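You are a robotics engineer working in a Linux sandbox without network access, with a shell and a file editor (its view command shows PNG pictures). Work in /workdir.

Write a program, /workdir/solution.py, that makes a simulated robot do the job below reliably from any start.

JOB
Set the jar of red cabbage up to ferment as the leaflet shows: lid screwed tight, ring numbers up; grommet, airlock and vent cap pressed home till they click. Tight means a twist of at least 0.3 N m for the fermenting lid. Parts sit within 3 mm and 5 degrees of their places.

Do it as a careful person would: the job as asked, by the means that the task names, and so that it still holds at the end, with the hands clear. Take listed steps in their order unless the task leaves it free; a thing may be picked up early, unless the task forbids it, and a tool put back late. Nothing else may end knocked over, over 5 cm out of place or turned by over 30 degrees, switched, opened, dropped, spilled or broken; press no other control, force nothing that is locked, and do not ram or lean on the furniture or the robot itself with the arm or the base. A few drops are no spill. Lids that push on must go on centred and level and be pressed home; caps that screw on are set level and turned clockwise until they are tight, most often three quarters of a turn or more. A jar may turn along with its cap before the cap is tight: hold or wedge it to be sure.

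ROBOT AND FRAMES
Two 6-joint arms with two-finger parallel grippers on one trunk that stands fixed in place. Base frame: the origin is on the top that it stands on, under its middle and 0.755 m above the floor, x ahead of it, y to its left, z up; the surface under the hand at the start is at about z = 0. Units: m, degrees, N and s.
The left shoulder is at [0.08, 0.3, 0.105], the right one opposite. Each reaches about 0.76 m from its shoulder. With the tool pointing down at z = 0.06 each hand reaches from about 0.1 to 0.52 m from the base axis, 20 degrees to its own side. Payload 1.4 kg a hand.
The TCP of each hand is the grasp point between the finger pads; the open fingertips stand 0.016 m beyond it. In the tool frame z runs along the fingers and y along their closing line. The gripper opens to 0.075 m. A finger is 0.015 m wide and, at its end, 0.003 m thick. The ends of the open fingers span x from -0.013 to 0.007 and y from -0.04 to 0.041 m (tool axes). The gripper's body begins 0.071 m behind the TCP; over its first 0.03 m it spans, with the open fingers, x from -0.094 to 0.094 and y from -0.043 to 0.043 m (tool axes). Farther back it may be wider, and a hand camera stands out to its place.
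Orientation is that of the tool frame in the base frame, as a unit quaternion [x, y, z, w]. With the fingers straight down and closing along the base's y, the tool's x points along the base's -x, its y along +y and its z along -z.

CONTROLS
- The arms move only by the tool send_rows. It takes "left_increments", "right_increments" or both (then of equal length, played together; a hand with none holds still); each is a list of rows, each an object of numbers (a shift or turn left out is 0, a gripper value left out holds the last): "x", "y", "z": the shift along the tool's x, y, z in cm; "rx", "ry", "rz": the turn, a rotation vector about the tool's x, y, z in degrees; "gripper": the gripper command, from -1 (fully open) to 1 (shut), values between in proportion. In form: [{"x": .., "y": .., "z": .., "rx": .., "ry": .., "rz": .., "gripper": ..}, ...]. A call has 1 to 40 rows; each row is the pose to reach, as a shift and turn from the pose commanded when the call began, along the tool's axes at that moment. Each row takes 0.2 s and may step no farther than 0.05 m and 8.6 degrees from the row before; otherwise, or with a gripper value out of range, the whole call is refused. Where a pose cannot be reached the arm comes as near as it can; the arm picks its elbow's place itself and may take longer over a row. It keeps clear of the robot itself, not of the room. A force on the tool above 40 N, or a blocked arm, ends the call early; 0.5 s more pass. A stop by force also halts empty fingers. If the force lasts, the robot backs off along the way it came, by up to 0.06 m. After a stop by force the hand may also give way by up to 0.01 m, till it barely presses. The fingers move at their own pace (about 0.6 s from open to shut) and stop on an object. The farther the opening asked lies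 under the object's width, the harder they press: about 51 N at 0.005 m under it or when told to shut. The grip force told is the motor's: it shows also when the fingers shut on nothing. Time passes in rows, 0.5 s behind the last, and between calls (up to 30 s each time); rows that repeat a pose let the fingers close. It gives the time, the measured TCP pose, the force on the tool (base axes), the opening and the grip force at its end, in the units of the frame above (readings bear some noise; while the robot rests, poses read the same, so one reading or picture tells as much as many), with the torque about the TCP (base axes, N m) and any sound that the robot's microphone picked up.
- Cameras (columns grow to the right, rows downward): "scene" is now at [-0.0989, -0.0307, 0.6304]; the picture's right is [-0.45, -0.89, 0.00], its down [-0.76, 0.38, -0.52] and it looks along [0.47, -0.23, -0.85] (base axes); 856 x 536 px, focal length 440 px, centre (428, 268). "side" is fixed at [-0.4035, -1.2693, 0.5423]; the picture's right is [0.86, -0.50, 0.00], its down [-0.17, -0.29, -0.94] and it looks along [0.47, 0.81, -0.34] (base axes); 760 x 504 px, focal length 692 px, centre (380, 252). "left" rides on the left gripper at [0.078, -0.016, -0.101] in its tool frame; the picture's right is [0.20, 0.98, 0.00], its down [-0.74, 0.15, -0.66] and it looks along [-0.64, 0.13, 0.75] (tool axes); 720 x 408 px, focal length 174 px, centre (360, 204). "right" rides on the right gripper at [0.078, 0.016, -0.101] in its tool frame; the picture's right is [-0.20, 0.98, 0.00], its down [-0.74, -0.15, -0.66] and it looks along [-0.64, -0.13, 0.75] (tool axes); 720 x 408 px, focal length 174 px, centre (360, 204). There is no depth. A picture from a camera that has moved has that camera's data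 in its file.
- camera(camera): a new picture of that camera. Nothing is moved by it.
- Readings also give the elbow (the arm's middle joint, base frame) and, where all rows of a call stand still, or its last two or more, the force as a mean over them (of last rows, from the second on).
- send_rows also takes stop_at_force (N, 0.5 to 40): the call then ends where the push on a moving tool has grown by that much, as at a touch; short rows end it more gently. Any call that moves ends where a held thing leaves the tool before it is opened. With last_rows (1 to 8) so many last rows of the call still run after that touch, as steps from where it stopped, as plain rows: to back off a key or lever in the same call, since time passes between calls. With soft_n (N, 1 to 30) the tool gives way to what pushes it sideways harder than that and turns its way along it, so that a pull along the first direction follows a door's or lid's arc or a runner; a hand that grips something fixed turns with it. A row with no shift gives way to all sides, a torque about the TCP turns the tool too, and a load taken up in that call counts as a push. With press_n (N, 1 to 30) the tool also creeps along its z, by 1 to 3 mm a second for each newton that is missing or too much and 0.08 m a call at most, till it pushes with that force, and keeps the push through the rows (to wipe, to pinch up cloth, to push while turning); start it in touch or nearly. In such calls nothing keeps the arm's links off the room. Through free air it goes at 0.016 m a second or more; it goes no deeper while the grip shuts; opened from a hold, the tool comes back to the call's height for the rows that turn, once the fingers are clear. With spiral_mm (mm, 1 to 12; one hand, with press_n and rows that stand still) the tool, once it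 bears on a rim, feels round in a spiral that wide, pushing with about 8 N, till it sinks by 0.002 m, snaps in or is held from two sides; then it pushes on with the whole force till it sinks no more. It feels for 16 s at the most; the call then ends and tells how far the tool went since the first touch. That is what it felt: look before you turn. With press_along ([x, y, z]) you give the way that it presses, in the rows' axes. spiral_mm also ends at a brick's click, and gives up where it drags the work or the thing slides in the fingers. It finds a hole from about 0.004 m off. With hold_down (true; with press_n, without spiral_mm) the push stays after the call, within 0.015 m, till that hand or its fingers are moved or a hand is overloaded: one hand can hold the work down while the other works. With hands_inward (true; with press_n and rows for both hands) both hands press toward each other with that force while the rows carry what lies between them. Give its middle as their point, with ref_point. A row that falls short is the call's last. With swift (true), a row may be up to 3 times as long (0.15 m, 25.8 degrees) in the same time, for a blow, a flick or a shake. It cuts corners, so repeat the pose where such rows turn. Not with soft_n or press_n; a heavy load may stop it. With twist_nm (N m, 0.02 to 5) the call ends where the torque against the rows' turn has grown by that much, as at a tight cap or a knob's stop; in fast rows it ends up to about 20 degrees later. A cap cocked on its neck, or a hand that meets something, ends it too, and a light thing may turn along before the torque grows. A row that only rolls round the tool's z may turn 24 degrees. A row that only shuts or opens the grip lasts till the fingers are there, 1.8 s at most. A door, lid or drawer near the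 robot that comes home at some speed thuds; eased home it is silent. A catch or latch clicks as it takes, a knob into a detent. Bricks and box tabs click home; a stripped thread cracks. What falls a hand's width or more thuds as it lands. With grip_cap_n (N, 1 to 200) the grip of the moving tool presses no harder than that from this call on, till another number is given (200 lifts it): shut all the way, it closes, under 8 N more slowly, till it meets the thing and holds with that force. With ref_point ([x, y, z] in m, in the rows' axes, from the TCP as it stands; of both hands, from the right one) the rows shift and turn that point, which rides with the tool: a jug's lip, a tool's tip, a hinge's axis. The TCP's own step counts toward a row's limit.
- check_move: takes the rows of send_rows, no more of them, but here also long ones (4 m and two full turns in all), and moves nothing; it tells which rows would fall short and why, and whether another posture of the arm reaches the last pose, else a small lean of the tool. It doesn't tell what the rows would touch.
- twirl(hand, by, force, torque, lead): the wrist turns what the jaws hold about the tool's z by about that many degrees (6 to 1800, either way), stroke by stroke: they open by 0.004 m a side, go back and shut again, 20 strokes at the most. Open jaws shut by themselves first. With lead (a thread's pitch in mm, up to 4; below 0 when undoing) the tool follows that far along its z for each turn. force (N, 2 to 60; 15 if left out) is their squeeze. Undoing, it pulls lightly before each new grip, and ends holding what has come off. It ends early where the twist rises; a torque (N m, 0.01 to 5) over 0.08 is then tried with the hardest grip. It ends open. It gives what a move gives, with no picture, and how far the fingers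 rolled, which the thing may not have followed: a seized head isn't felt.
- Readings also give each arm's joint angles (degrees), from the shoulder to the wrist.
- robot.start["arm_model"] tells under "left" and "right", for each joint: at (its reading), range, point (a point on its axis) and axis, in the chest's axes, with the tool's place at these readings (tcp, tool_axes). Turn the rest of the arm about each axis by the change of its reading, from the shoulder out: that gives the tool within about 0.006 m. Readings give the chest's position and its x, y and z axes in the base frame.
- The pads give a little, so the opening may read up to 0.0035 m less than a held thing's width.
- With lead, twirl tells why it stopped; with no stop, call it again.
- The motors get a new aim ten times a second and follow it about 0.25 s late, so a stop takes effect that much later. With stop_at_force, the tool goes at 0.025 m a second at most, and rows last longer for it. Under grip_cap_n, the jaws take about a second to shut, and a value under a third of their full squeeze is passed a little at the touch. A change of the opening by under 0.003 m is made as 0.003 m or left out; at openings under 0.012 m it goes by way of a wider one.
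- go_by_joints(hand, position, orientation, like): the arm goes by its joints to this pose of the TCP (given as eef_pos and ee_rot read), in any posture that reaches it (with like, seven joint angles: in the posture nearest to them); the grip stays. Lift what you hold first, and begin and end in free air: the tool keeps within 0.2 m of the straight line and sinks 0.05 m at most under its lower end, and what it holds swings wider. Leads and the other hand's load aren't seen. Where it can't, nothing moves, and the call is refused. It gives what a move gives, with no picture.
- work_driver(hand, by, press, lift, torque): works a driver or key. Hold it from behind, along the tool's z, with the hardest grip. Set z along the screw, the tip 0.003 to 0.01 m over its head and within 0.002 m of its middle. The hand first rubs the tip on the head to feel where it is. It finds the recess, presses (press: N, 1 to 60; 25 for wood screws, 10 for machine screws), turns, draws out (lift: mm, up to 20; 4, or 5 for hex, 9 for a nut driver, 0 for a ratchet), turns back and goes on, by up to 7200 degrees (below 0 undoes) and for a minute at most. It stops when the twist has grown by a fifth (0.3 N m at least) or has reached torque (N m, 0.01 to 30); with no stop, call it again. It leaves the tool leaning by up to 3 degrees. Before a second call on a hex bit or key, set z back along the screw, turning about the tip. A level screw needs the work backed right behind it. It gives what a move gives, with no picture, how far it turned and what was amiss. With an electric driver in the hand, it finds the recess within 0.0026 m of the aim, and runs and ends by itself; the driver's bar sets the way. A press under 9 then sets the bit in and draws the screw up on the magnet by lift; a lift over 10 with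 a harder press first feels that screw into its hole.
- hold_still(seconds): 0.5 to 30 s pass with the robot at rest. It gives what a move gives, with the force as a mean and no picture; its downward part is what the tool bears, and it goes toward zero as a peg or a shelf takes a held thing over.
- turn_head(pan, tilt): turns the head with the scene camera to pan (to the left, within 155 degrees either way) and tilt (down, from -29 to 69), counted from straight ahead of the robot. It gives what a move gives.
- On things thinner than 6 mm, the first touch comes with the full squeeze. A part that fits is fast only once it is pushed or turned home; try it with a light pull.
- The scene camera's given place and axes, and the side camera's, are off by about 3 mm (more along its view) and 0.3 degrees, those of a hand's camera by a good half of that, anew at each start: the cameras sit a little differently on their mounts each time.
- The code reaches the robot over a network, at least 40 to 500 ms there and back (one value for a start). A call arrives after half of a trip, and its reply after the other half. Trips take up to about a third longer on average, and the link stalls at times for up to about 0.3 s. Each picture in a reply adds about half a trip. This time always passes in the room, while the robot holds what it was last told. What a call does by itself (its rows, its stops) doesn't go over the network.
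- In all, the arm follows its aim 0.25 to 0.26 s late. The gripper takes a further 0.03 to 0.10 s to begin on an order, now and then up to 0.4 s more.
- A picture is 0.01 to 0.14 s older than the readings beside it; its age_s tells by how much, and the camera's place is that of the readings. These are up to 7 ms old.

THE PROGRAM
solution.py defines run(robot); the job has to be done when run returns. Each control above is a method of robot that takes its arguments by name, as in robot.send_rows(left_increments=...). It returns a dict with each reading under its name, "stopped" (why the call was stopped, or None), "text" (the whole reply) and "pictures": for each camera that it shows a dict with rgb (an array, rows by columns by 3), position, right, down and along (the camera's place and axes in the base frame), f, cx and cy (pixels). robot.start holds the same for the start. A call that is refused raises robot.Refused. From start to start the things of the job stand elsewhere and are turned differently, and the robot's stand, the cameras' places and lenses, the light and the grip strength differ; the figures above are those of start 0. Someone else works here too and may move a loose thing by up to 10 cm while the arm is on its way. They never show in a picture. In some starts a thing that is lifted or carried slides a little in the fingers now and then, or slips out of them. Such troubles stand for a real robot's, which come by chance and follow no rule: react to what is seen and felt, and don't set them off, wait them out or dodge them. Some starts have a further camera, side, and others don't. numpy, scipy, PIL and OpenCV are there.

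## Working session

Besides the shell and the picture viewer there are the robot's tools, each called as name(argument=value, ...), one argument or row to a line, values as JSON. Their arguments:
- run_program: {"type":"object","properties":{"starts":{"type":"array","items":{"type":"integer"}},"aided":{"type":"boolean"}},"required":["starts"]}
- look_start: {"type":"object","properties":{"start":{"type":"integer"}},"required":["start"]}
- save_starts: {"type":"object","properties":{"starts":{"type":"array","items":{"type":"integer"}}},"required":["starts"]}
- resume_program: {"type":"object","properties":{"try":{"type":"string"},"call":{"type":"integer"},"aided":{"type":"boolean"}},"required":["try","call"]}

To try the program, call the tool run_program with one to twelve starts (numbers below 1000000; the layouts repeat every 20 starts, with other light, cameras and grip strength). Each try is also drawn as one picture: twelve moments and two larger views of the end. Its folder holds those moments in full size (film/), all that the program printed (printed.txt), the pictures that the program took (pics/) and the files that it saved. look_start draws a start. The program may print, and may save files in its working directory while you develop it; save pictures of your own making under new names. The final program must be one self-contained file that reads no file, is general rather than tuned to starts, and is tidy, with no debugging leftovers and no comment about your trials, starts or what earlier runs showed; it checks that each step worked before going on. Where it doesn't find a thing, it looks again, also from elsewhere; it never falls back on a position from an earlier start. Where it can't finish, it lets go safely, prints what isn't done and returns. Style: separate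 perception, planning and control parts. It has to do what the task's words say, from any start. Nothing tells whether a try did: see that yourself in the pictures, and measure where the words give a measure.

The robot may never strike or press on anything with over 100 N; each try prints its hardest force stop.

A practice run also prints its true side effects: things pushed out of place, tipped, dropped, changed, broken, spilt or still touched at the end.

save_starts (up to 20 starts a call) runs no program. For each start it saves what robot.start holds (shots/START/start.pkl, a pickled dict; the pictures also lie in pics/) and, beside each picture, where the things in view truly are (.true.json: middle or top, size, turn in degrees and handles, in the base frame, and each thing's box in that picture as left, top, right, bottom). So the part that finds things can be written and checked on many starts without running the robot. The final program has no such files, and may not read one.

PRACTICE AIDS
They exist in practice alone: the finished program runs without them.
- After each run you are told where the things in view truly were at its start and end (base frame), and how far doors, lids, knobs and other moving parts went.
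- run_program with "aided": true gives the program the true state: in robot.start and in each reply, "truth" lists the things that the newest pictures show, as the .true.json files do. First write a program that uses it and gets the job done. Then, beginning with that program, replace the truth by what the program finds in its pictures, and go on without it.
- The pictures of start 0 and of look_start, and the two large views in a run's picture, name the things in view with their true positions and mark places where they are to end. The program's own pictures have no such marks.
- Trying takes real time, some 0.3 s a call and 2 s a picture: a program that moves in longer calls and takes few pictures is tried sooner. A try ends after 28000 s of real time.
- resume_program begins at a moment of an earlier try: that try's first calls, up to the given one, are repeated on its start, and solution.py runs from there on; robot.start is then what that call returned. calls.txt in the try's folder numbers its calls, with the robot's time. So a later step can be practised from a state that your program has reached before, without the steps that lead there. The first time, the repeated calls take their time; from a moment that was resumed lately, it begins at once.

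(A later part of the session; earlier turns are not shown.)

```bash
cd /workdir && cat src/p6*.py && sed -n 1,300p src/p7*.py
```

```text
# ======================================================================================
# Control
# ======================================================================================

FRICTION = np.array([0.25, 0.45, 0.55, 0.37, 0.42, 0.25]) * DEG
SCATTER = np.array([0.13, 0.16, 0.25, 0.16, 0.11, 0.13]) * DEG
ROWS_PER_CALL = 40


class Trouble(Exception):
    """A step did not go as planned."""


class Interrupted(Trouble):
    """The robot ended a move early."""


class Hand:
    """Moves one arm. Its joints are soft and stick, so each is aimed ahead of where it is to go by
    a lead that is learnt on the way, and forces are made by aiming the joints farther still."""

    def __init__(self, rig, side, arm):
        self.rig, self.side, self.arm = rig, side, arm
        self.aim, self.lost = self.q, True
        self.bias, self.way, self.load = np.zeros((3, 6))
        self.part = self.hold = self.width = None

    def reading(self, name):
        return self.rig.readings[f"{self.side}_{name}"]

    @property
    def q(self):
        return self.arm.joints_for(pose(self.reading("eef_pos"), Rotation.from_quat(self.reading("ee_rot")).as_matrix()))

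    @property
    def opening(self):
        return self.reading("grip_width")

    @property
    def model(self):
        return self.rig.sight.models[self.side]

    @property
    def tool(self):
        return self.model.tool(self.q)

    @property
    def body(self):
        return Body(self.model, self.opening, self.part and Solid(self.part.shape, self.hold))

    def twist(self, point):
        """The torque about the vertical through a point, anticlockwise, that acts on the hand."""
        return (self.reading("moment") + np.cross(self.tool[:3, 3] - point, self.reading("wrist_force")))[2]

    def jump(self, q):
        """Goes to a posture by the robot's own planner, which makes the aim exactly known."""
        T = self.arm.forward(q)
        self.rig.call("go_by_joints", hand=self.side, position=T[:3, 3].tolist(),
                      orientation=Rotation.from_matrix(T[:3, :3]).as_quat().tolist())
        self.way = np.sign(q - self.aim) * (np.abs(q - self.aim) > 3 * FRICTION)
        self.aim, self.lost = q, False

    def send(self, aims, gripper=None, **options):
        """Plays joint aims as rows."""
        aims = np.clip(aims, self.arm.low + 0.2 * DEG, self.arm.high - 0.2 * DEG)
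        for first in range(0, len(aims), ROWS_PER_CALL):
            part = aims[first:first + ROWS_PER_CALL]
            steps = inverse(self.arm.forward(self.aim)) @ self.arm.forward(part)
            values = np.c_[steps[:, :3, 3] * 100, spin_vector(steps[:, :3, :3]) / DEG]
            rows = [dict(zip(("x", "y", "z", "rx", "ry", "rz"), row)) for row in values.tolist()]
            if gripper is not None:
                rows = [dict(row, gripper=gripper) for row in rows]
            reply = self.rig.call("send_rows", **{f"{self.side}_increments": rows}, **options)
            self.aim = part[-1]
            why = reply["stopped"] or next((key for key in reply if "approached as far" in key), None)
            if why:
                self.aim, self.way, self.load, self.lost = self.q + self.bias, np.zeros(6), np.zeros(6), True
                raise Interrupted(why)

    def follow(self, path, loads=0.0, since=None, rest=1):
        """Passes through the postures of a path, one a row, with extra joint torques if given."""
        loads = np.broadcast_to(loads, path.shape)
        bearing = self.model.torques(path, np.zeros(3), UP * (self.part.weight if self.part else 0))
        aims = []
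        for step, q, load in zip(np.diff(path, axis=0, prepend=[self.q if since is None else since]), path, loads + bearing):
            self.way = np.clip(self.way + step / (0.02 * DEG), -1, 1)
            aims.append(q + self.bias + FRICTION * self.way + load / STIFFNESS)
        self.load = loads[-1]
        self.send(np.array(aims + aims[-1:] * rest))

    def travel(self, nodes, stride=30 * MM):
        """Goes through free air from posture to posture and learns the joints' leads from where they end."""
        self.follow(np.concatenate([paced(self.arm, a, b, stride) for a, b in zip(nodes, nodes[1:])]))
        self.bias += 0.35 * np.clip(nodes[-1] - self.q, -DEG, DEG) * (np.abs(self.way) > 0.99)

    def joints_for(self, T):
        q = self.model.joints_for(T)
        if np.min(self.arm.margin(q)) < 0.5 * DEG:
            raise Trouble("a pose is out of the arm's reach")
        return q

    def glide(self, T, stride=10 * MM):
        """Takes the tool to a pose along a straight line."""
        self.follow(self.joints_for(straight(self.tool, T, stride)))

    def settle(self, q, measure, tolerance, tries=6):
        """Corrects the posture till its error, as the rows of the measure weigh it, is within the
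        tolerance. Every move scatters, so only the joints that help most are moved."""
        for _ in range(tries):
            now = self.q
            error = measure @ (q - now)
            if norm(error) < tolerance:
                return True
            options = []
            for chosen in np.transpose(grid(*[(False, True)] * 6))[1:]:
                step = np.zeros(6)
                rates, damping = measure[:, chosen], (0.012 ** 2) * np.eye(chosen.sum())
                step[chosen] = np.linalg.solve(rates.T @ rates + damping, rates.T @ error)
                cost = error @ (error - measure @ step) + ((measure * SCATTER * chosen) ** 2).sum()
                options.append((cost if self.arm.margin(now + step) > DEG else np.inf, step))
            step = min(options, key=lambda option: option[0])[1]
            self.shift(step)
            self.bias += 0.25 * np.clip(now + step - self.q, -DEG, DEG) * (step != 0)
        return norm(measure @ (q - self.q)) < tolerance

    def shift(self, step, rows=1):
        """Turns some joints a little and leaves the others at ease where they stick."""
        self.way = np.sign(step)
        self.follow(self.q + np.linspace(0, step, rows + int(np.abs(step).sum() / (3 * DEG)) + 1)[1:], rest=0)

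    def reach(self, T, weights, tolerance):
        """Settles the tool at a pose; the weights are for its errors along its own axes."""
        q = self.joints_for(T)
        rates = self.arm.jacobian(self.model.chain(q), T[:3, 3])
        return self.settle(q, np.r_[(T[:3, :3] * weights).T @ rates[:3], 0.02 * rates[3:]], tolerance, 4)

    def press(self, q, point, force):
        """Pushes from a posture with a force at a point of the tool frame; the force changes gradually."""
        load = self.model.torques(q, point, force)
        change = difference(*self.arm.forward(np.array([q + load / STIFFNESS, self.aim])))
        rows = int(max(norm(change[:3]) / (12 * MM), norm(change[3:]) / (3 * DEG))) + 2
        shares = np.arange(1, rows + 1)[:, None] / rows
        before = self.aim - self.bias - FRICTION * self.way - self.load / STIFFNESS
        self.way = np.zeros(6)
        self.follow(before + shares * (q - before), self.load + shares * (load - self.load), before)

    def ease(self):
        """Takes all force off, where the arm stands."""
        q = self.q + self.bias
        self.way, self.load = np.zeros((2, 6))
        self.send(paced(self.arm, self.aim, q, 20 * MM))

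    def grip(self, opening, force=200):
        """Moves the fingers to an opening; they stop on what is between them with at most that force."""
        command = float(np.clip(1 - 2 * opening / FULL_OPENING, -1, 1))
        self.send(np.array([self.aim] * 3), command, grip_cap_n=force)

    def spread(self, opening):
        """Sets empty fingers to an opening, unless they have it."""
        if abs(self.opening - opening) > 1.5 * MM:
            self.grip(opening)


class Rig:
    """The robot: its latest readings, its two hands and its cameras."""

    def __init__(self, robot):
        self.robot, self.readings, self.clicks = robot, robot.start, 0
        chest = np.round(robot.start["chest position"], 3)
        arms = {side: Arm(robot.start["arm_model"][side], chest) for side in SIDES}
        self.sight = Sight(arms, robot.start["pictures"])
        self.hands = {side: Hand(self, side, arms[side]) for side in SIDES}

    def other(self, hand):
        return next(other for other in self.hands.values() if other is not hand)

    def call(self, control, **arguments):
        try:
            reply = getattr(self.robot, control)(**arguments)
        except self.robot.Refused as refusal:
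            raise Trouble(f"{control} was refused: {refusal}")
        if "clock" in reply:
            self.readings = reply
        self.clicks += any(word in str(reply.get("heard")) for word in ("snap", "click"))
        return reply

    def picture(self, camera):
        return self.call("camera", camera=camera)["pictures"][camera]

    def look(self, camera, things=(), picture=None):
        return self.sight.view(camera, picture or self.picture(camera),
                               {side: hand.q for side, hand in self.hands.items()},
                               {side: hand.opening for side, hand in self.hands.items()}, things)


# ======================================================================================
# The job
# ======================================================================================

FIRST_POSTURE = (0, 0.3, 0.2, 20)
SURVEY = ((25, 0.4, 0.26, 35, 30, -20), (55, 0.22, 0.2, 15, -20), (0, 0.25, 0.2, 16))
SECOND_SURVEY = ((-25, 0.36, 0.24, 32), (5, 0.42, 0.22, 32), (38, 0.42, 0.27, 40, -25, 20), (80, 0.17, 0.22, 18),
                 (25, 0.2, 0.22, 18, 30), (-60, 0.2, 0.22, 18))
HEAD_TURNS = ((0, 60), (-25, 58), (25, 58), (0, 45))
SURE, PLAUSIBLE = 0.55, 0.4
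FIRM, LOOSE = spread_of(0.3 * MM, 0.25 * DEG), spread_of(2 * MM, 3 * DEG)
IN_HAND = spread_of(np.array([2, 0.8, 2]) * MM, np.array([1.5, 3, 1.5]) * DEG)
UNTOUCHED = spread_of(0.7 * MM, 0.5 * DEG)
TIGHT, FREE_TWIST = 0.5, 0.15
ATTEMPTS = 7


class Missing(Trouble):
    """A part is not found from anywhere."""


class Room:
    """What is known of where the things are, and safe ways for the arms among them."""

    def __init__(self, rig):
        self.rig, self.rng = rig, np.random.default_rng(0)
        self.fixed = [BOARD, HOLDER, CABBAGE, JAR_WALL, *SOCKETS, *BACKDROP, HEAD_POST.moved(rig.sight.base)]
        self.loose, self.views = {}, []
        self.placed = {JAR: Sighting(JAR, home(JAR), FIRM)}

    def solids(self, *but):
        return [sighting.solid for part, sighting in (*self.loose.items(), *self.placed.items())
                if part not in (JAR, *but)]

    def obstacles(self, hand, *but):
        other = self.rig.other(hand)
        return self.fixed + self.solids(*but) + clearing(other.model, other.q, other.opening)

    def landmarks(self):
        """The placed parts that show from outside and stay where they are."""
        shown = (LID, RING, GROMMET, AIRLOCK) if LID in self.placed else (JAR,)
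        return [self.placed[part] for part in shown if part in self.placed]

    def look(self, camera, picture=None):
        held = [Solid(hand.part.shape, hand.tool @ hand.hold) for hand in self.rig.hands.values() if hand.part]
        return self.rig.look(camera, self.solids() + held, picture)

    def try_move(self, hand, q):
        """Takes an arm to a posture, round whatever is in the way. Tells whether there was a way."""
        if hand.lost:
            hand.jump(hand.q)
        nodes = route(hand.body, hand.q, q, self.obstacles(hand), self.rng)
        if nodes is not None:
            hand.travel(nodes, (24 if hand.part else 32) * MM)
        return nodes is not None

    def move(self, hand, q):
        if not self.try_move(hand, q):
            raise Trouble(f"the {hand.side} arm finds no free way")

    def park(self, hand):
        q = standing(hand.model, hand.side, *PARKED)
        if np.abs(hand.q - q).max() > 5 * DEG:
            self.move(hand, q)

    def withdraw(self, hand):
        """Draws a hand away from whatever it is close to."""
        body, obstacles = hand.body, self.obstacles(hand)
        if body.gaps(hand.q, obstacles).min() < 12 * MM:
            tool = way_out(body, hand.tool, 40 * MM, obstacles)
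            if tool is not None:
                hand.glide(tool)

    def take(self, hand, part, hold, width):
        """Shuts the fingers on a part."""
        hand.grip(0, STEP_OF[part].squeeze)
        say("  closed %.1f force %.1f" % (hand.opening / MM, hand.reading("grasp_force")))  # DEV
        if not -(10 if part is GROMMET else 5) * MM < hand.opening - width < 3 * MM:
            hand.grip(width + 12 * MM)
            raise Trouble(f"the fingers did not close on the {part.name}")
        hand.part, hand.hold, hand.width = part, hold, width
        del self.loose[part]

    def release(self, hand, frame=np.eye(4)):
        """Lets go of a part and notes where that leaves it; the frame takes the world to how the hand sees it."""
        if hand.load.any():
            hand.ease()
        self.loose[hand.part] = Sighting(hand.part, inverse(frame) @ hand.tool @ hand.hold, LOOSE)
        hand.part = None
        hand.grip(hand.width + 10 * MM)

    def set_down(self, hand):
        """Puts a held part on a free spot of the board."""
        step = STEP_OF[hand.part]
        way = plan_setting_down(self.rig.sight.models, step, Grasp(hand.side, hand.hold, hand.width),
                                home(step.base), self.fixed + self.solids())
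        if way is None:
            raise Trouble(f"there is no spot for the {step.part.name}")
        say("  setting down at", (way.tool @ way.hold)[:3, 3] / MM, (way.tool @ way.hold)[:3, 2], "cost %.1f" % way.cost)  # DEV
        self.park(self.rig.other(hand))
        self.move(hand, hand.joints_for(backed(way.tool, HOVER)))
        hand.glide(backed(way.tool, 15 * MM), 15 * MM)
        self.look(hand.side)
        hand.glide(backed(way.tool, -2 * MM), 4 * MM)
        self.release(hand)
        hand.glide(backed(way.tool, HOVER), 15 * MM)
        self.views = []

    def watch(self, hand, points, line, elevation, hiding=(), keep_clear=()):
        """Brings a hand's camera to where it sees some points well. Tells whether there was such a place."""
        postures = vantages(hand.model, self.rig.sight.lenses[hand.side], points, line, elevation,
                            [HOLDER, CABBAGE, *hiding], [*self.obstacles(hand), *keep_clear], self.rng)
        return any(self.try_move(hand, q) for q in postures[:5])

    def tour(self, postures):
        """Looks over the table from both hands and from the head."""
        for hand in self.rig.hands.values():
            self.park(self.rig.other(hand))
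            for posture in postures:
                q = standing(hand.model, hand.side, *posture)
                free = hand.arm.margin(q) > 2 * DEG and hand.body.gaps(q, self.obstacles(hand)).min() > TRAVEL_GAP
                if free and self.try_move(hand, q):
                    self.views.append(self.look(hand.side))
            self.park(hand)
            self.views.append(self.look(hand.side))
        self.views.append(self.look("scene"))

    def survey(self, start_pictures):
        self.views = [self.look(camera, start_pictures[camera]) for camera in ("scene", *SIDES)]
        for hand in self.rig.hands.values():
            hand.jump(standing(hand.model, hand.side, *FIRST_POSTURE))
        self.tour(SURVEY)
        for part in PARTS:
            self.spot(part, self.views)

    def spot(self, part, views):
        """Searches the views for a part and notes where it is. Tells how sure that is."""
        self.loose.pop(part, None)
        sighting = search(part, views, self.solids() + SOCKETS)
        say("spot", part.name, sighting and tell(sighting))  # DEV
        if sighting is None or sighting.quality < PLAUSIBLE or sighting.match < 0.3:
            return 0.0
        self.loose[part] = sighting
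        return sighting.quality

    def close_views(self, points, line=None, elevation=45 * DEG):
        """Views of some points from close by, one from each hand that gets there."""
        views = []
        for hand in self.rig.hands.values():
            self.park(self.rig.other(hand))
            if self.watch(hand, points, line, elevation):
                views.append(self.look(hand.side))
        return views

    def look_closer(self, part):
        """Finds a part anew, with the help of close views of where it is taken to be."""
        views = self.close_views(self.loose[part].solid.corners)
        self.views += views
        self.spot(part, views + [self.look("scene")])

    def find(self, part):
        """Where a loose part is; looks for it again, from ever more places, if that isn't known."""
        if part not in self.loose:
            self.views = []
            for postures in (SURVEY, SECOND_SURVEY):
                self.tour(postures)
                if self.spot(part, self.views) > SURE:
                    break
        if part not in self.loose:
            raise Missing(f"the {part.name} is nowhere to be seen")
        return self.loose[part]

    def engaged(self, step, T):
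        return step.engaged(self.placed[step.base].T, T)

    def empty_hands(self):
        """Makes both hands let go safely, whatever they were about, and parks them."""
        for hand in sorted(self.rig.hands.values(), key=lambda hand: hand.part is None):
            if hand.load.any():
                hand.ease()
            if hand.part:
                hand.grip(0, STEP_OF[hand.part].squeeze)
                if hand.opening < 4 * MM:
                    say("  LOST", hand.part.name)  # DEV
                    hand.part = None
                elif self.engaged(STEP_OF[hand.part], hand.tool @ hand.hold):
                    self.release(hand)
            self.withdraw(hand)
            if hand.part:
                self.set_down(hand)
            self.park(hand)


class Pick:
    """Takes hold of a loose part, so that it can be put in its place."""

    def __init__(self, room, step, shunned):
        self.room, self.step, self.part, self.shunned = room, step, step.part, shunned
        self.views = []

    def plan(self):
        """Gives a grasp, and whether the part can go straight to its place with it."""
        room, step = self.room, self.step
        for planner in (plan_transfer, plan_transfer, plan_shifting):
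            grasp = planner(room.rig.sight.models, step, rested(room.find(self.part)).T, room.placed[step.base].T,
                            room.fixed + room.solids(self.part), self.shunned)
            if grasp:
                say("grasp", planner.__name__, grasp.side, "lean %.0f cost %.1f" % (np.arctan2(-grasp.hold[0, 2], -grasp.hold[2, 2]) / DEG, grasp.cost))  # DEV
                return grasp, planner is plan_transfer
            if not self.views:
                room.look_closer(self.part)
                self.views = sharpest(room.views, room.find(self.part).place, 2)
        del room.loose[self.part]
        raise Trouble(f"no hand can take the {self.part.name}")

    def check(self, hand):
        """Looks at the part again. Gives its sighting, or None if it is not where it was."""
        room = self.room
        known, others = room.loose[self.part], room.solids(self.part)
        view = room.look(hand.side)
        earlier = self.views[-2:] or (room.views and sharpest(room.views, known.place, 2, others))
        sighting = look_over(known, view, earlier, others)
        note("look", [sighting])  # DEV
        if sighting.quality > PLAUSIBLE and norm(sighting.place - known.place) < 8 * MM:
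            room.loose[self.part] = sighting
            self.views.append(view)
            return sighting
        self.views, room.views = [], [view, room.look("scene")]
        room.spot(self.part, room.views)
        return None

    def approach(self, hand, grasp):
        """Brings open fingers round the part. Gives its pose as the hand sees it, or None if it has moved."""
        room = self.room
        room.park(room.rig.other(hand))
        hand.spread(grasp.opening)
        room.move(hand, hand.joints_for(backed(grasp.tool, HOVER)))
        sighting = self.check(hand)
        if sighting is None:
            return None
        better = best_grasp(hand.side, hand.model, grasp.hold, grasp.width, sighting.solid,
                            room.obstacles(hand, self.part))
        if not np.isfinite(better.cost):
            return None
        hand.spread(better.opening)
        tool = tool_for(sighting.seen, grasp.hold, better.tool)
        if angle_between(tool[:3, Y], grasp.tool[:3, Y]) > 12 * DEG:
            room.move(hand, hand.joints_for(backed(better.tool, HOVER)))
        top = sighting.solid.corners[:, Z].max() - apply(better.tool, FINGERTIP)[:, Z].min()
        hand.glide(backed(tool, top + 8 * MM), 15 * MM)
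        for last in (False, True):
            sighting = self.check(hand)
            if sighting is None:
                hand.glide(backed(tool, HOVER), 15 * MM)
                return None
            tool = tool_for(sighting.seen, grasp.hold, tool)
            if last:
                hand.reach(tool, (0.7, 0.6, 1.0), 0.9 * MM)
            else:
                hand.glide(backed(tool, 1 * MM))
            say("  at grasp", in_tool(hand.tool, tool))  # DEV
        return sighting.seen

    def run(self):
        """Gives the hand that holds the part: lifted, unless it sits on its base already."""
        room = self.room
        for _ in range(7):
            grasp, direct = self.plan()
            hand = room.rig.hands[grasp.side]
            self.shunned.append(grasp)
            seen = self.approach(hand, grasp)
            if seen is None:
                self.shunned.pop()
                continue
            engaged, hold = room.engaged(self.step, room.loose[self.part].T), inverse(hand.tool) @ seen
            room.take(hand, self.part, pinched(hold) if grasp.width == self.step.width else hold, grasp.width)
            if not (direct and engaged):
                hand.glide(backed(hand.tool, HOVER - 10 * MM), 12 * MM)
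            if direct:
                return hand
            room.set_down(hand)
            self.views = []
        raise Trouble(f"the {self.part.name} could not be approached")


class Work:
    """A hand at work on a part on the jar, while the other hand's camera watches from the side."""

    def __init__(self, room, step, hand):
        self.room, self.step, self.hand, self.part = room, step, hand, step.part
        self.watcher, self.frame, self.like = "scene", np.eye(4), hand.tool

    @property
    def base_pose(self):
        """The pose of what the part goes on, as this hand sees it."""
        return self.frame @ self.room.placed[self.step.base].T

    @property
```

```bash
cd /workdir && sed -n 301,720p src/p7*.py
```

```text
    def axis(self):
        return self.base_pose[:3, Z]

    @property
    def foot(self):
        """The middle of the part's lower end in the tool frame."""
        return apply(self.hand.hold, [(0, 0, -self.part.shape.height / 2)])[0]

    @property
    def offset(self):
        return self.step.offset(self.base_pose, self.hand.tool @ self.hand.hold)

    def tool_at(self, height):
        return tool_for(self.step.goal(self.base_pose, height), self.hand.hold, self.like)

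    def post_watcher(self):
        """Brings the free hand's camera to the side of the work; failing that, the head has to watch."""
        room, step, hand = self.room, self.step, self.hand
        tools = np.array([self.tool_at(h) for h in (step.entry, deepest(step, hand.hold), step.entry + 30 * MM)])
        postures = [q for q in hand.model.joints_for(tools) if hand.arm.margin(q) > 0] + [hand.q]
        radius = min(self.part.shape.radius, step.base.shape.radius)
        height, around = grid(np.array([-30, 0, 0, 25]) * MM - self.part.shape.height / 2, TURNS[::9])
        points = apply(step.goal(self.base_pose, step.entry), Shape.revolve(np.c_[radius + 0 * height, height], around))
        line = unit(np.cross(UP, (tools[0] @ hand.model.lens())[:3, 3]))
        watcher = room.rig.other(hand)
        posted = room.watch(watcher, points, line, 22 * DEG, hand.model.blocks(postures[0], hand.opening),
                            [block for q in postures for block in clearing(hand.model, q, hand.opening)])
        self.watcher = watcher.side if posted else "scene"
        say("  watcher", self.watcher)  # DEV

    def gauge(self, guess):
        """Measures the part, and the plate if that is its base, against the jar from both cameras."""
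        room = self.room
        views, marks = [room.look(self.hand.side), room.look(self.watcher)], room.landmarks()
        aiming = self.step.base is PLATE and not room.engaged(self.step, inverse(self.frame) @ guess.T)
        if aiming:
            marks.append(room.placed[PLATE])
        sighting, *marks = gauge(guess, marks, views, room.solids(self.part, *[mark.part for mark in marks]))
        note("measure" if guess.held else "inspect", [sighting, *marks], guess.T if guess.held else None)  # DEV
        self.frame = sighting.seen @ inverse(sighting.T)
        if aiming:
            room.placed[PLATE] = Sighting(PLATE, marks[-1].T, room.placed[PLATE].cov)
        return sighting

    def locate(self):
        """Measures the part where it has been left."""
        room = self.room
        sighting = room.loose[self.part] = self.gauge(Sighting(self.part, room.loose[self.part].T, LOOSE))
        sunk = sunk_float(sighting.views) if self.part is FLOAT else None
        if sunk is not None:
            return Sighting(FLOAT, sunk, FIRM)
        if sighting.quality < 0.3:
            del room.loose[self.part]
            raise Trouble(f"the {self.part.name} is not where it was left")
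        return sighting

    def poise(self, tool, tolerance):
        """Settles the part's foot where it would be with the tool at a pose; its height matters less."""
        hand = self.hand
        q = hand.joints_for(tool)
        rates = hand.arm.jacobian(hand.model.chain(q), apply(tool, [self.foot])[0])
        measure = np.r_[np.diag([1, 1, 0.4]) @ rates[:3], 0.015 * rates[3:5]]
        hand.settle(q, measure, tolerance, 4)
        say("  poised", measure @ (q - hand.q) / MM)  # DEV

    def stroke(self, tools, forces):
        """Takes the tool through some poses, bearing with a force at the part's foot in each."""
        hand = self.hand
        shares = np.arange(1, 4 * len(tools) + 1) / 4
        ends = np.r_[[hand.q], hand.joints_for(np.array(tools))]
        path, forces = (np.transpose([np.interp(shares, np.arange(len(ends)), column) for column in table.T])
                        for table in (ends, np.r_[[np.zeros(3)], forces]))
        hand.follow(path, hand.model.torques(path, self.foot, forces))

    def push(self, force):
        """Presses the part along its base's axis."""
        hand = self.hand
        hand.press(hand.joints_for(self.tool_at(self.offset[Z])), self.foot, -force * self.axis)
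        say("  pushed %.0f" % force, self.offset / MM, hand.reading("wrist_force"), "open %.1f" % (hand.opening / MM), truly(self.part))  # DEV

    def click(self):
        """Pushes ever harder till the part clicks."""
        rig, clicks = self.room.rig, self.room.rig.clicks
        for force in np.arange(7, strength(self.hand.model, self.hand.tool, self.foot) + 0.1, 3):
            self.push(force)
            if rig.clicks > clicks:
                break
        self.push(4)


class Pressing(Work):
    """Presses home, with the fingertips on its top, a part that sits on its base."""

    def __init__(self, room, step, shunned):
        top = along_axis(room.loose[step.part].place * UP, UP)
        plan = plan_pressing(room.rig.sight.models, step, top, room.fixed + room.solids(step.part, step.base), shunned)
        if plan is None:
            raise Trouble(f"the {step.part.name} cannot be pressed")
        say("pressing", plan.side, "lean %.0f cost %.1f" % (np.arctan2(-plan.hold[0, 2], -plan.hold[2, 2]) / DEG, plan.cost))  # DEV
        super().__init__(room, step, room.rig.hands[plan.side])
        self.hand.hold, self.like = plan.hold, plan.tool
        shunned.append(plan)

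    def run(self):
        room, hand, step = self.room, self.hand, self.step
        room.park(room.rig.other(hand))
        hand.spread(step.crown)
        room.move(hand, hand.joints_for(backed(self.like, 20 * MM)))
        self.post_watcher()
        hand.glide(backed(self.like, 7 * MM))
        sighting = self.locate()
        if not room.engaged(step, sighting.T):
            raise Trouble(f"the {self.part.name} does not sit right to be pressed")
        height = step.offset(self.base_pose, sighting.seen)[Z]
        hand.glide(self.tool_at(height + 3 * MM))
        self.poise(self.tool_at(height + 3 * MM), 0.8 * MM)
        self.stroke([self.tool_at(height), self.tool_at(height - 2 * MM)], np.outer((0, -4), self.axis))
        if step.finish == "click":
            self.click()
        hand.ease()
        hand.glide(backed(hand.tool, 18 * MM))
        hand.grip(40 * MM)


class Fitting(Work):
    """Brings a held part home and lets it go."""

    def __init__(self, room, step, hand):
        super().__init__(room, step, hand)
        self.slant = np.clip(2.5 * MM / abs(step.bore), 3 * DEG, 10 * DEG)

    @property
    def engaged(self):
        return self.step.engaged(self.base_pose, self.hand.tool @ self.hand.hold)

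    def measure(self):
        """Finds how the part lies in the hand and where its base is."""
        hand = self.hand
        untouched = self.step.finish == "drop" and self.engaged
        cov = in_axes_of(hand.tool) @ (UNTOUCHED if untouched else IN_HAND) @ in_axes_of(hand.tool).T
        held = self.gauge(Sighting(self.part, hand.tool @ (hand.hold if untouched else pinched(hand.hold)), cov, held=True))
        if held.quality < 0.25:
            raise Trouble(f"the {self.part.name} is not seen in the hand")
        hand.hold = inverse(hand.tool) @ held.seen
        say("  offset", self.offset / MM, "entry", self.step.entry / MM, "tilt %.1f" % (angle_between(held.axis, UP) / DEG))  # DEV

    def carry(self):
        """Brings the part over its base, anew if it turns out to have slid in the fingers."""
        room, step, hand = self.room, self.step, self.hand
        for _ in range(3):
            planned = hand.hold
            self.like, cost = best_placing(hand.model, step, planned, self.base_pose, room.fixed + room.solids())
            if not np.isfinite(cost):
                break
            above = hand.model.joints_for(np.array([self.tool_at(step.entry + gap * MM) for gap in (26, 20, 14)]))
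            room.park(room.rig.other(hand))
            room.move(hand, above[(hand.arm.margin(above) > 2 * DEG).argmax()])
            self.post_watcher()
            self.measure()
            if angle_between(planned[:3, Z], hand.hold[:3, Z]) < 7 * DEG:
                return
        raise Trouble(f"the {self.part.name} cannot be put in as it is held")

    def sides(self):
        """The sides toward which the arm can dip the part, best first."""
        hand, axis, tool = self.hand, self.axis, self.tool_at(self.step.entry)
        closing = unit(tool[:3, Y] - axis * (tool[:3, Y] @ axis))
        around = TURNS[::9]
        lows = np.outer(np.cos(around), closing) + np.outer(np.sin(around), np.cross(axis, closing))
        tools = np.array([[slanted(tool, self.foot, axis, low, self.slant, 0)] for low in lows])
        cost = Body(hand.model, hand.opening).cost(tools, self.room.obstacles(hand), -1 * MM) + 2 * np.abs(np.sin(around))
        return list(lows[np.argsort(cost)][:np.isfinite(cost).sum()])

    def try_straight(self):
        """Lowers the part as it is to sit."""
        step = self.step
        self.hand.glide(self.tool_at(step.entry + 4 * MM), 6 * MM)
        self.poise(self.tool_at(step.entry + 3 * MM), 1 * MM)
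        self.measure()
        self.poise(self.tool_at(step.entry + 3 * MM), min(0.35 * step.play, 0.7 * MM))
        force = 0 if step.finish == "drop" else 2
        self.stroke([self.tool_at(step.entry - depth * MM) for depth in (2, 8 - force)], np.outer((0, -force), self.axis))

    def try_slanted(self, low):
        """Dips one side of the part past the rim, draws it against the wall there and rights it."""
        step, dip = self.step, abs(self.step.bore) * np.sin(self.slant)
        aside = np.sign(step.bore) * (step.play + 1.5 * MM)

        def tool(height, slant, shift):
            return slanted(self.tool_at(step.entry + height), self.foot, self.axis, low, slant, shift)

        self.hand.glide(tool(dip + 3 * MM, self.slant, aside), 6 * MM)
        self.measure()
        self.poise(tool(dip + 2 * MM, self.slant, aside), 0.7 * MM)
        down, across = -self.axis, -np.sign(step.bore) * low
        self.stroke([tool(-1.5 * MM, self.slant, aside), tool(-2.5 * MM, self.slant, -aside),
                     tool(-4 * MM, 0.3 * self.slant, -0.5 * aside), tool(-6 * MM, 0, 0)],
                    [1.0 * down, 1.5 * down + 2 * across, 3 * down + 1.5 * across, 3 * down])

    def enter(self):
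        """Lowers the part till it overlaps its base; where it catches on the rim, lifts it and aims anew."""
        hand, step = self.hand, self.step
        sides = self.sides()[:4]
        for low in [None] * 2 * int(step.play > 1.5 * MM) + sides + [None] + sides:
            if low is None:
                self.try_straight()
            else:
                self.try_slanted(low)
            say("  lowered", low, self.offset / MM, hand.reading("wrist_force"))  # DEV
            self.measure()
            if self.engaged:
                return
            hand.ease()
            hand.glide(backed(hand.tool, max(step.entry - self.offset[Z], 0) + 6 * MM))
        raise Trouble(f"the {self.part.name} does not go in")

    def centre(self):
        """Lowers a part that nothing guides, again till it is in the middle. The weight takes the plate along."""
        hand, lowest = self.hand, deepest(self.step, self.hand.hold)
        if self.part is WEIGHT:
            self.room.placed[PLATE] = Sighting(PLATE, home(PLATE), LOOSE)
        for tolerance in np.array([2.5] if self.part is PLATE else [1.2, 1.4, 1.6, 1.8]) * MM:
            hand.glide(self.tool_at(lowest + 3 * MM), 5 * MM)
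            self.measure()
            self.poise(self.tool_at(lowest + 2 * MM), 0.5 * MM)
            self.stroke([self.tool_at(lowest - 1.5 * MM)], [-self.axis])
            self.measure()
            if norm(self.offset[:2]) < tolerance:
                break

    def aim_drop(self):
        """Holds a part that is to drop into its place as deep as the fingers can, and in the very middle."""
        lowest = deepest(self.step, self.hand.hold)
        for tolerance in np.array([0.6, 0.7, 0.8, 0.9, 1.1, 1.3]) * MM:
            self.poise(self.tool_at(lowest), 0.4 * MM)
            self.measure()
            middle = (inverse(self.base_pose) @ self.hand.tool @ self.hand.hold)[:2, 3]
            if norm(middle) < tolerance and norm(self.offset[:2]) < tolerance + 0.5 * MM:
                break

    def seat(self):
        """Takes a guided part down till it bears."""
        self.hand.glide(self.tool_at(max(self.step.seat - 2 * MM, self.offset[Z] - 15 * MM)), 5 * MM)
        self.push(3)
        self.push(5)
        self.measure()

    def strokes(self, sense):
        """Turns the lid on and on (clockwise for a sense of -1), gripping anew where the wrist can go no
        farther. After each move it yields how far that went and the twist against it, less that of free running."""
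        hand, room, twists = self.hand, self.room, [FREE_TWIST]

        def swung(tool, angles):
            return self.base_pose @ turn(Z, angles) @ inverse(self.base_pose) @ tool

        def free(direction):
            angles = direction * np.arange(0, 44) * 5 * DEG
            tools = np.stack([swung(self.tool_at(h), angles[1:]) for h in (self.step.seat, self.offset[Z])], 1)
            body, obstacles = Body(hand.model, hand.width + 10 * MM), room.obstacles(hand, LID)
            able = np.isfinite(body.cost(tools, obstacles, least_margin=3.5 * DEG))
            able[:2] |= able[2] & np.isfinite(body.cost(tools[:2], obstacles, -2 * MM, DEG))
            return angles[:np.logical_and.accumulate(able).sum() + 1]

        for _ in range(10):
            start = self.like = hand.tool
            before, gone, span, twist = hand.q, 0.0, abs(free(sense)[-1]), 0.0
            while gone < span - DEG:
                step = min(span - gone, (19.5 if twist < 0.08 else 5 if twist < 0.22 else 2) * DEG)
                path = []
                for angle in gone + np.linspace(0, step, int(step / (7 * DEG)) + 2)[1:]:
                    self.like = swung(start, sense * angle)
                    path.append(hand.joints_for(self.tool_at(self.offset[Z] - 0.3 * MM)))
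                hand.follow(np.array(path), hand.model.torques(np.array(path), self.foot, -4 * UP), before, 0)
                before, gone = path[-1], gone + step
                twists.append(-sense * hand.twist(self.base_pose[:3, 3]))
                twist = twists[-1] - np.clip(np.percentile(twists, 35), 0.05, 0.25)
                say("  turned %.0f lag %.1f twist %.2f net %.2f" % (gone / DEG, difference(hand.tool, self.like)[5] / DEG, twists[-1], twist), self.offset / MM, hand.reading("wrist_force"))  # DEV
                yield step, twist
            room.release(hand, self.frame)
            self.like = hand.tool
            tools = swung(self.tool_at(self.offset[Z]), free(-sense))
            hand.follow(hand.joints_for(tools))
            hand.reach(tools[-1], (1, 1, 1), 1.2 * MM)
            room.take(hand, LID, inverse(hand.tool) @ self.frame @ room.loose[LID].T, hand.width)
            self.measure()

    def screw(self, task):
        """Turns the lid till it is tight. If it binds early, it is cocked: then it is turned back and started anew."""
        self.room.park(self.room.rig.other(self.hand))
        self.watcher = "scene"
        for _ in range(3):
            before = 0.0
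            for step, twist in self.strokes(-1):
                task.turned += step
                if twist > TIGHT and before > TIGHT / 3:
                    break
                before = twist
            else:
                break
            if task.turned > 240 * DEG:
                task.tight = True
                return
            for step, _ in self.strokes(1):
                task.turned -= step
                if task.turned < -60 * DEG:
                    break
            task.turned = 0.0
        raise Trouble("the lid does not get tight")

    def run(self, task):
        if self.engaged:
            self.post_watcher()
            self.measure()
        else:
            self.carry()
            self.enter()
        if self.step.finish == "loose":
            self.centre()
        elif self.step.finish == "drop":
            self.aim_drop()
        else:
            self.seat()
        if self.step.finish == "screw":
            self.screw(task)
        if self.part is AIRLOCK:
            self.click()
        self.room.release(self.hand, self.frame)
        self.room.withdraw(self.hand)
        if self.step.finish == "screw":
            self.post_watcher()


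class Task:
    """One step of the leaflet. It is taken up from wherever its part is, till it is seen to be done."""

    def __init__(self, room, step):
        self.room, self.step, self.part = room, step, step.part
        self.first_clicks, self.turned, self.tight = room.rig.clicks, 0.0, False
        self.grasps, self.pressings = [], []

    @property
    def fast(self):
        """Whether the part has been made fast, as far as it has to be."""
        return {"click": self.room.rig.clicks > self.first_clicks, "screw": self.tight}.get(self.step.finish, True)

    def check_place(self, sighting, attempt):
        """Raises Trouble unless the part is seen in its place. One that has clicked or is tight can be nowhere else."""
        miss = sighting.place - home(self.part)[:3, 3]
        slack = 3 * MM if self.part in (WEIGHT, RING) else 4.5 * MM
        aside = min(slack, (1.8 + 0.3 * attempt) * MM) if self.part is WEIGHT else slack
        tilt = angle_between(sighting.axis, UP)
        say("  ended", miss / MM, "tilt %.1f" % (tilt / DEG), "fast", self.fast)  # DEV
        if norm(miss[:2]) > aside or abs(miss[Z]) > slack or tilt > max(4.5 * DEG, 0.6 * slack / self.part.shape.radius):
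            raise Trouble(f"the {self.part.name} is not in its place")

    def attempt(self, number):
        room, step = self.room, self.step
        work = None
        if not (step.finish in ("click", "set") and room.engaged(step, room.find(self.part).T)):
            work = Fitting(room, step, Pick(room, step, self.grasps).run())
            work.run(self)
        if work is None or not self.fast:
            work = Pressing(room, step, self.pressings)
            work.run()
        if not self.fast:
            raise Trouble(f"the {self.part.name} did not click")
        self.check_place(work.locate(), number)
        seen = room.loose.pop(self.part)
        room.placed[self.part] = (Sighting(PLATE, seen.T, spread_of(1.5 * MM, 1.5 * DEG)) if self.part is PLATE
                                  else Sighting(self.part, home(self.part), FIRM))

    def run(self):
        for number in range(ATTEMPTS):
            try:
                if number:
                    self.room.empty_hands()
                return self.attempt(number)
            except Trouble as trouble:
                say("TROUBLE", trouble, truly(self.part))  # DEV
                if number == ATTEMPTS - 1 or isinstance(trouble, Missing):
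                    raise


def prepare(robot):
    """Finds the board, if need be with the head turned, and then the parts."""
    rig = Rig(robot)
    pictures = dict(robot.start["pictures"])
    for pan, tilt in HEAD_TURNS:
        if rig.sight.anchor(pictures["scene"]):
            room = Room(rig)
            begin(room)  # DEV
            room.survey(pictures)
            return room
        rig.call("turn_head", pan=pan, tilt=tilt)
        pictures["scene"] = rig.picture("scene")
    raise Trouble("the board is nowhere to be seen")


def run(robot):
    room, to_do = None, list(LEAFLET)
    try:
        room = prepare(robot)
        to_do = [step for step in to_do if step.part not in room.placed]  # DEV
        while to_do:
            mark(to_do[0])  # DEV
            Task(room, to_do[0]).run()
            to_do.pop(0)
    except Trouble as trouble:
        print(f"Not done: {', '.join(step.part.name for step in to_do)} ({trouble})")
    try:
        if room:
            room.empty_hands()
    except Trouble as trouble:
        print(f"The hands are not clear: {trouble}")
    finish()  # DEV
```

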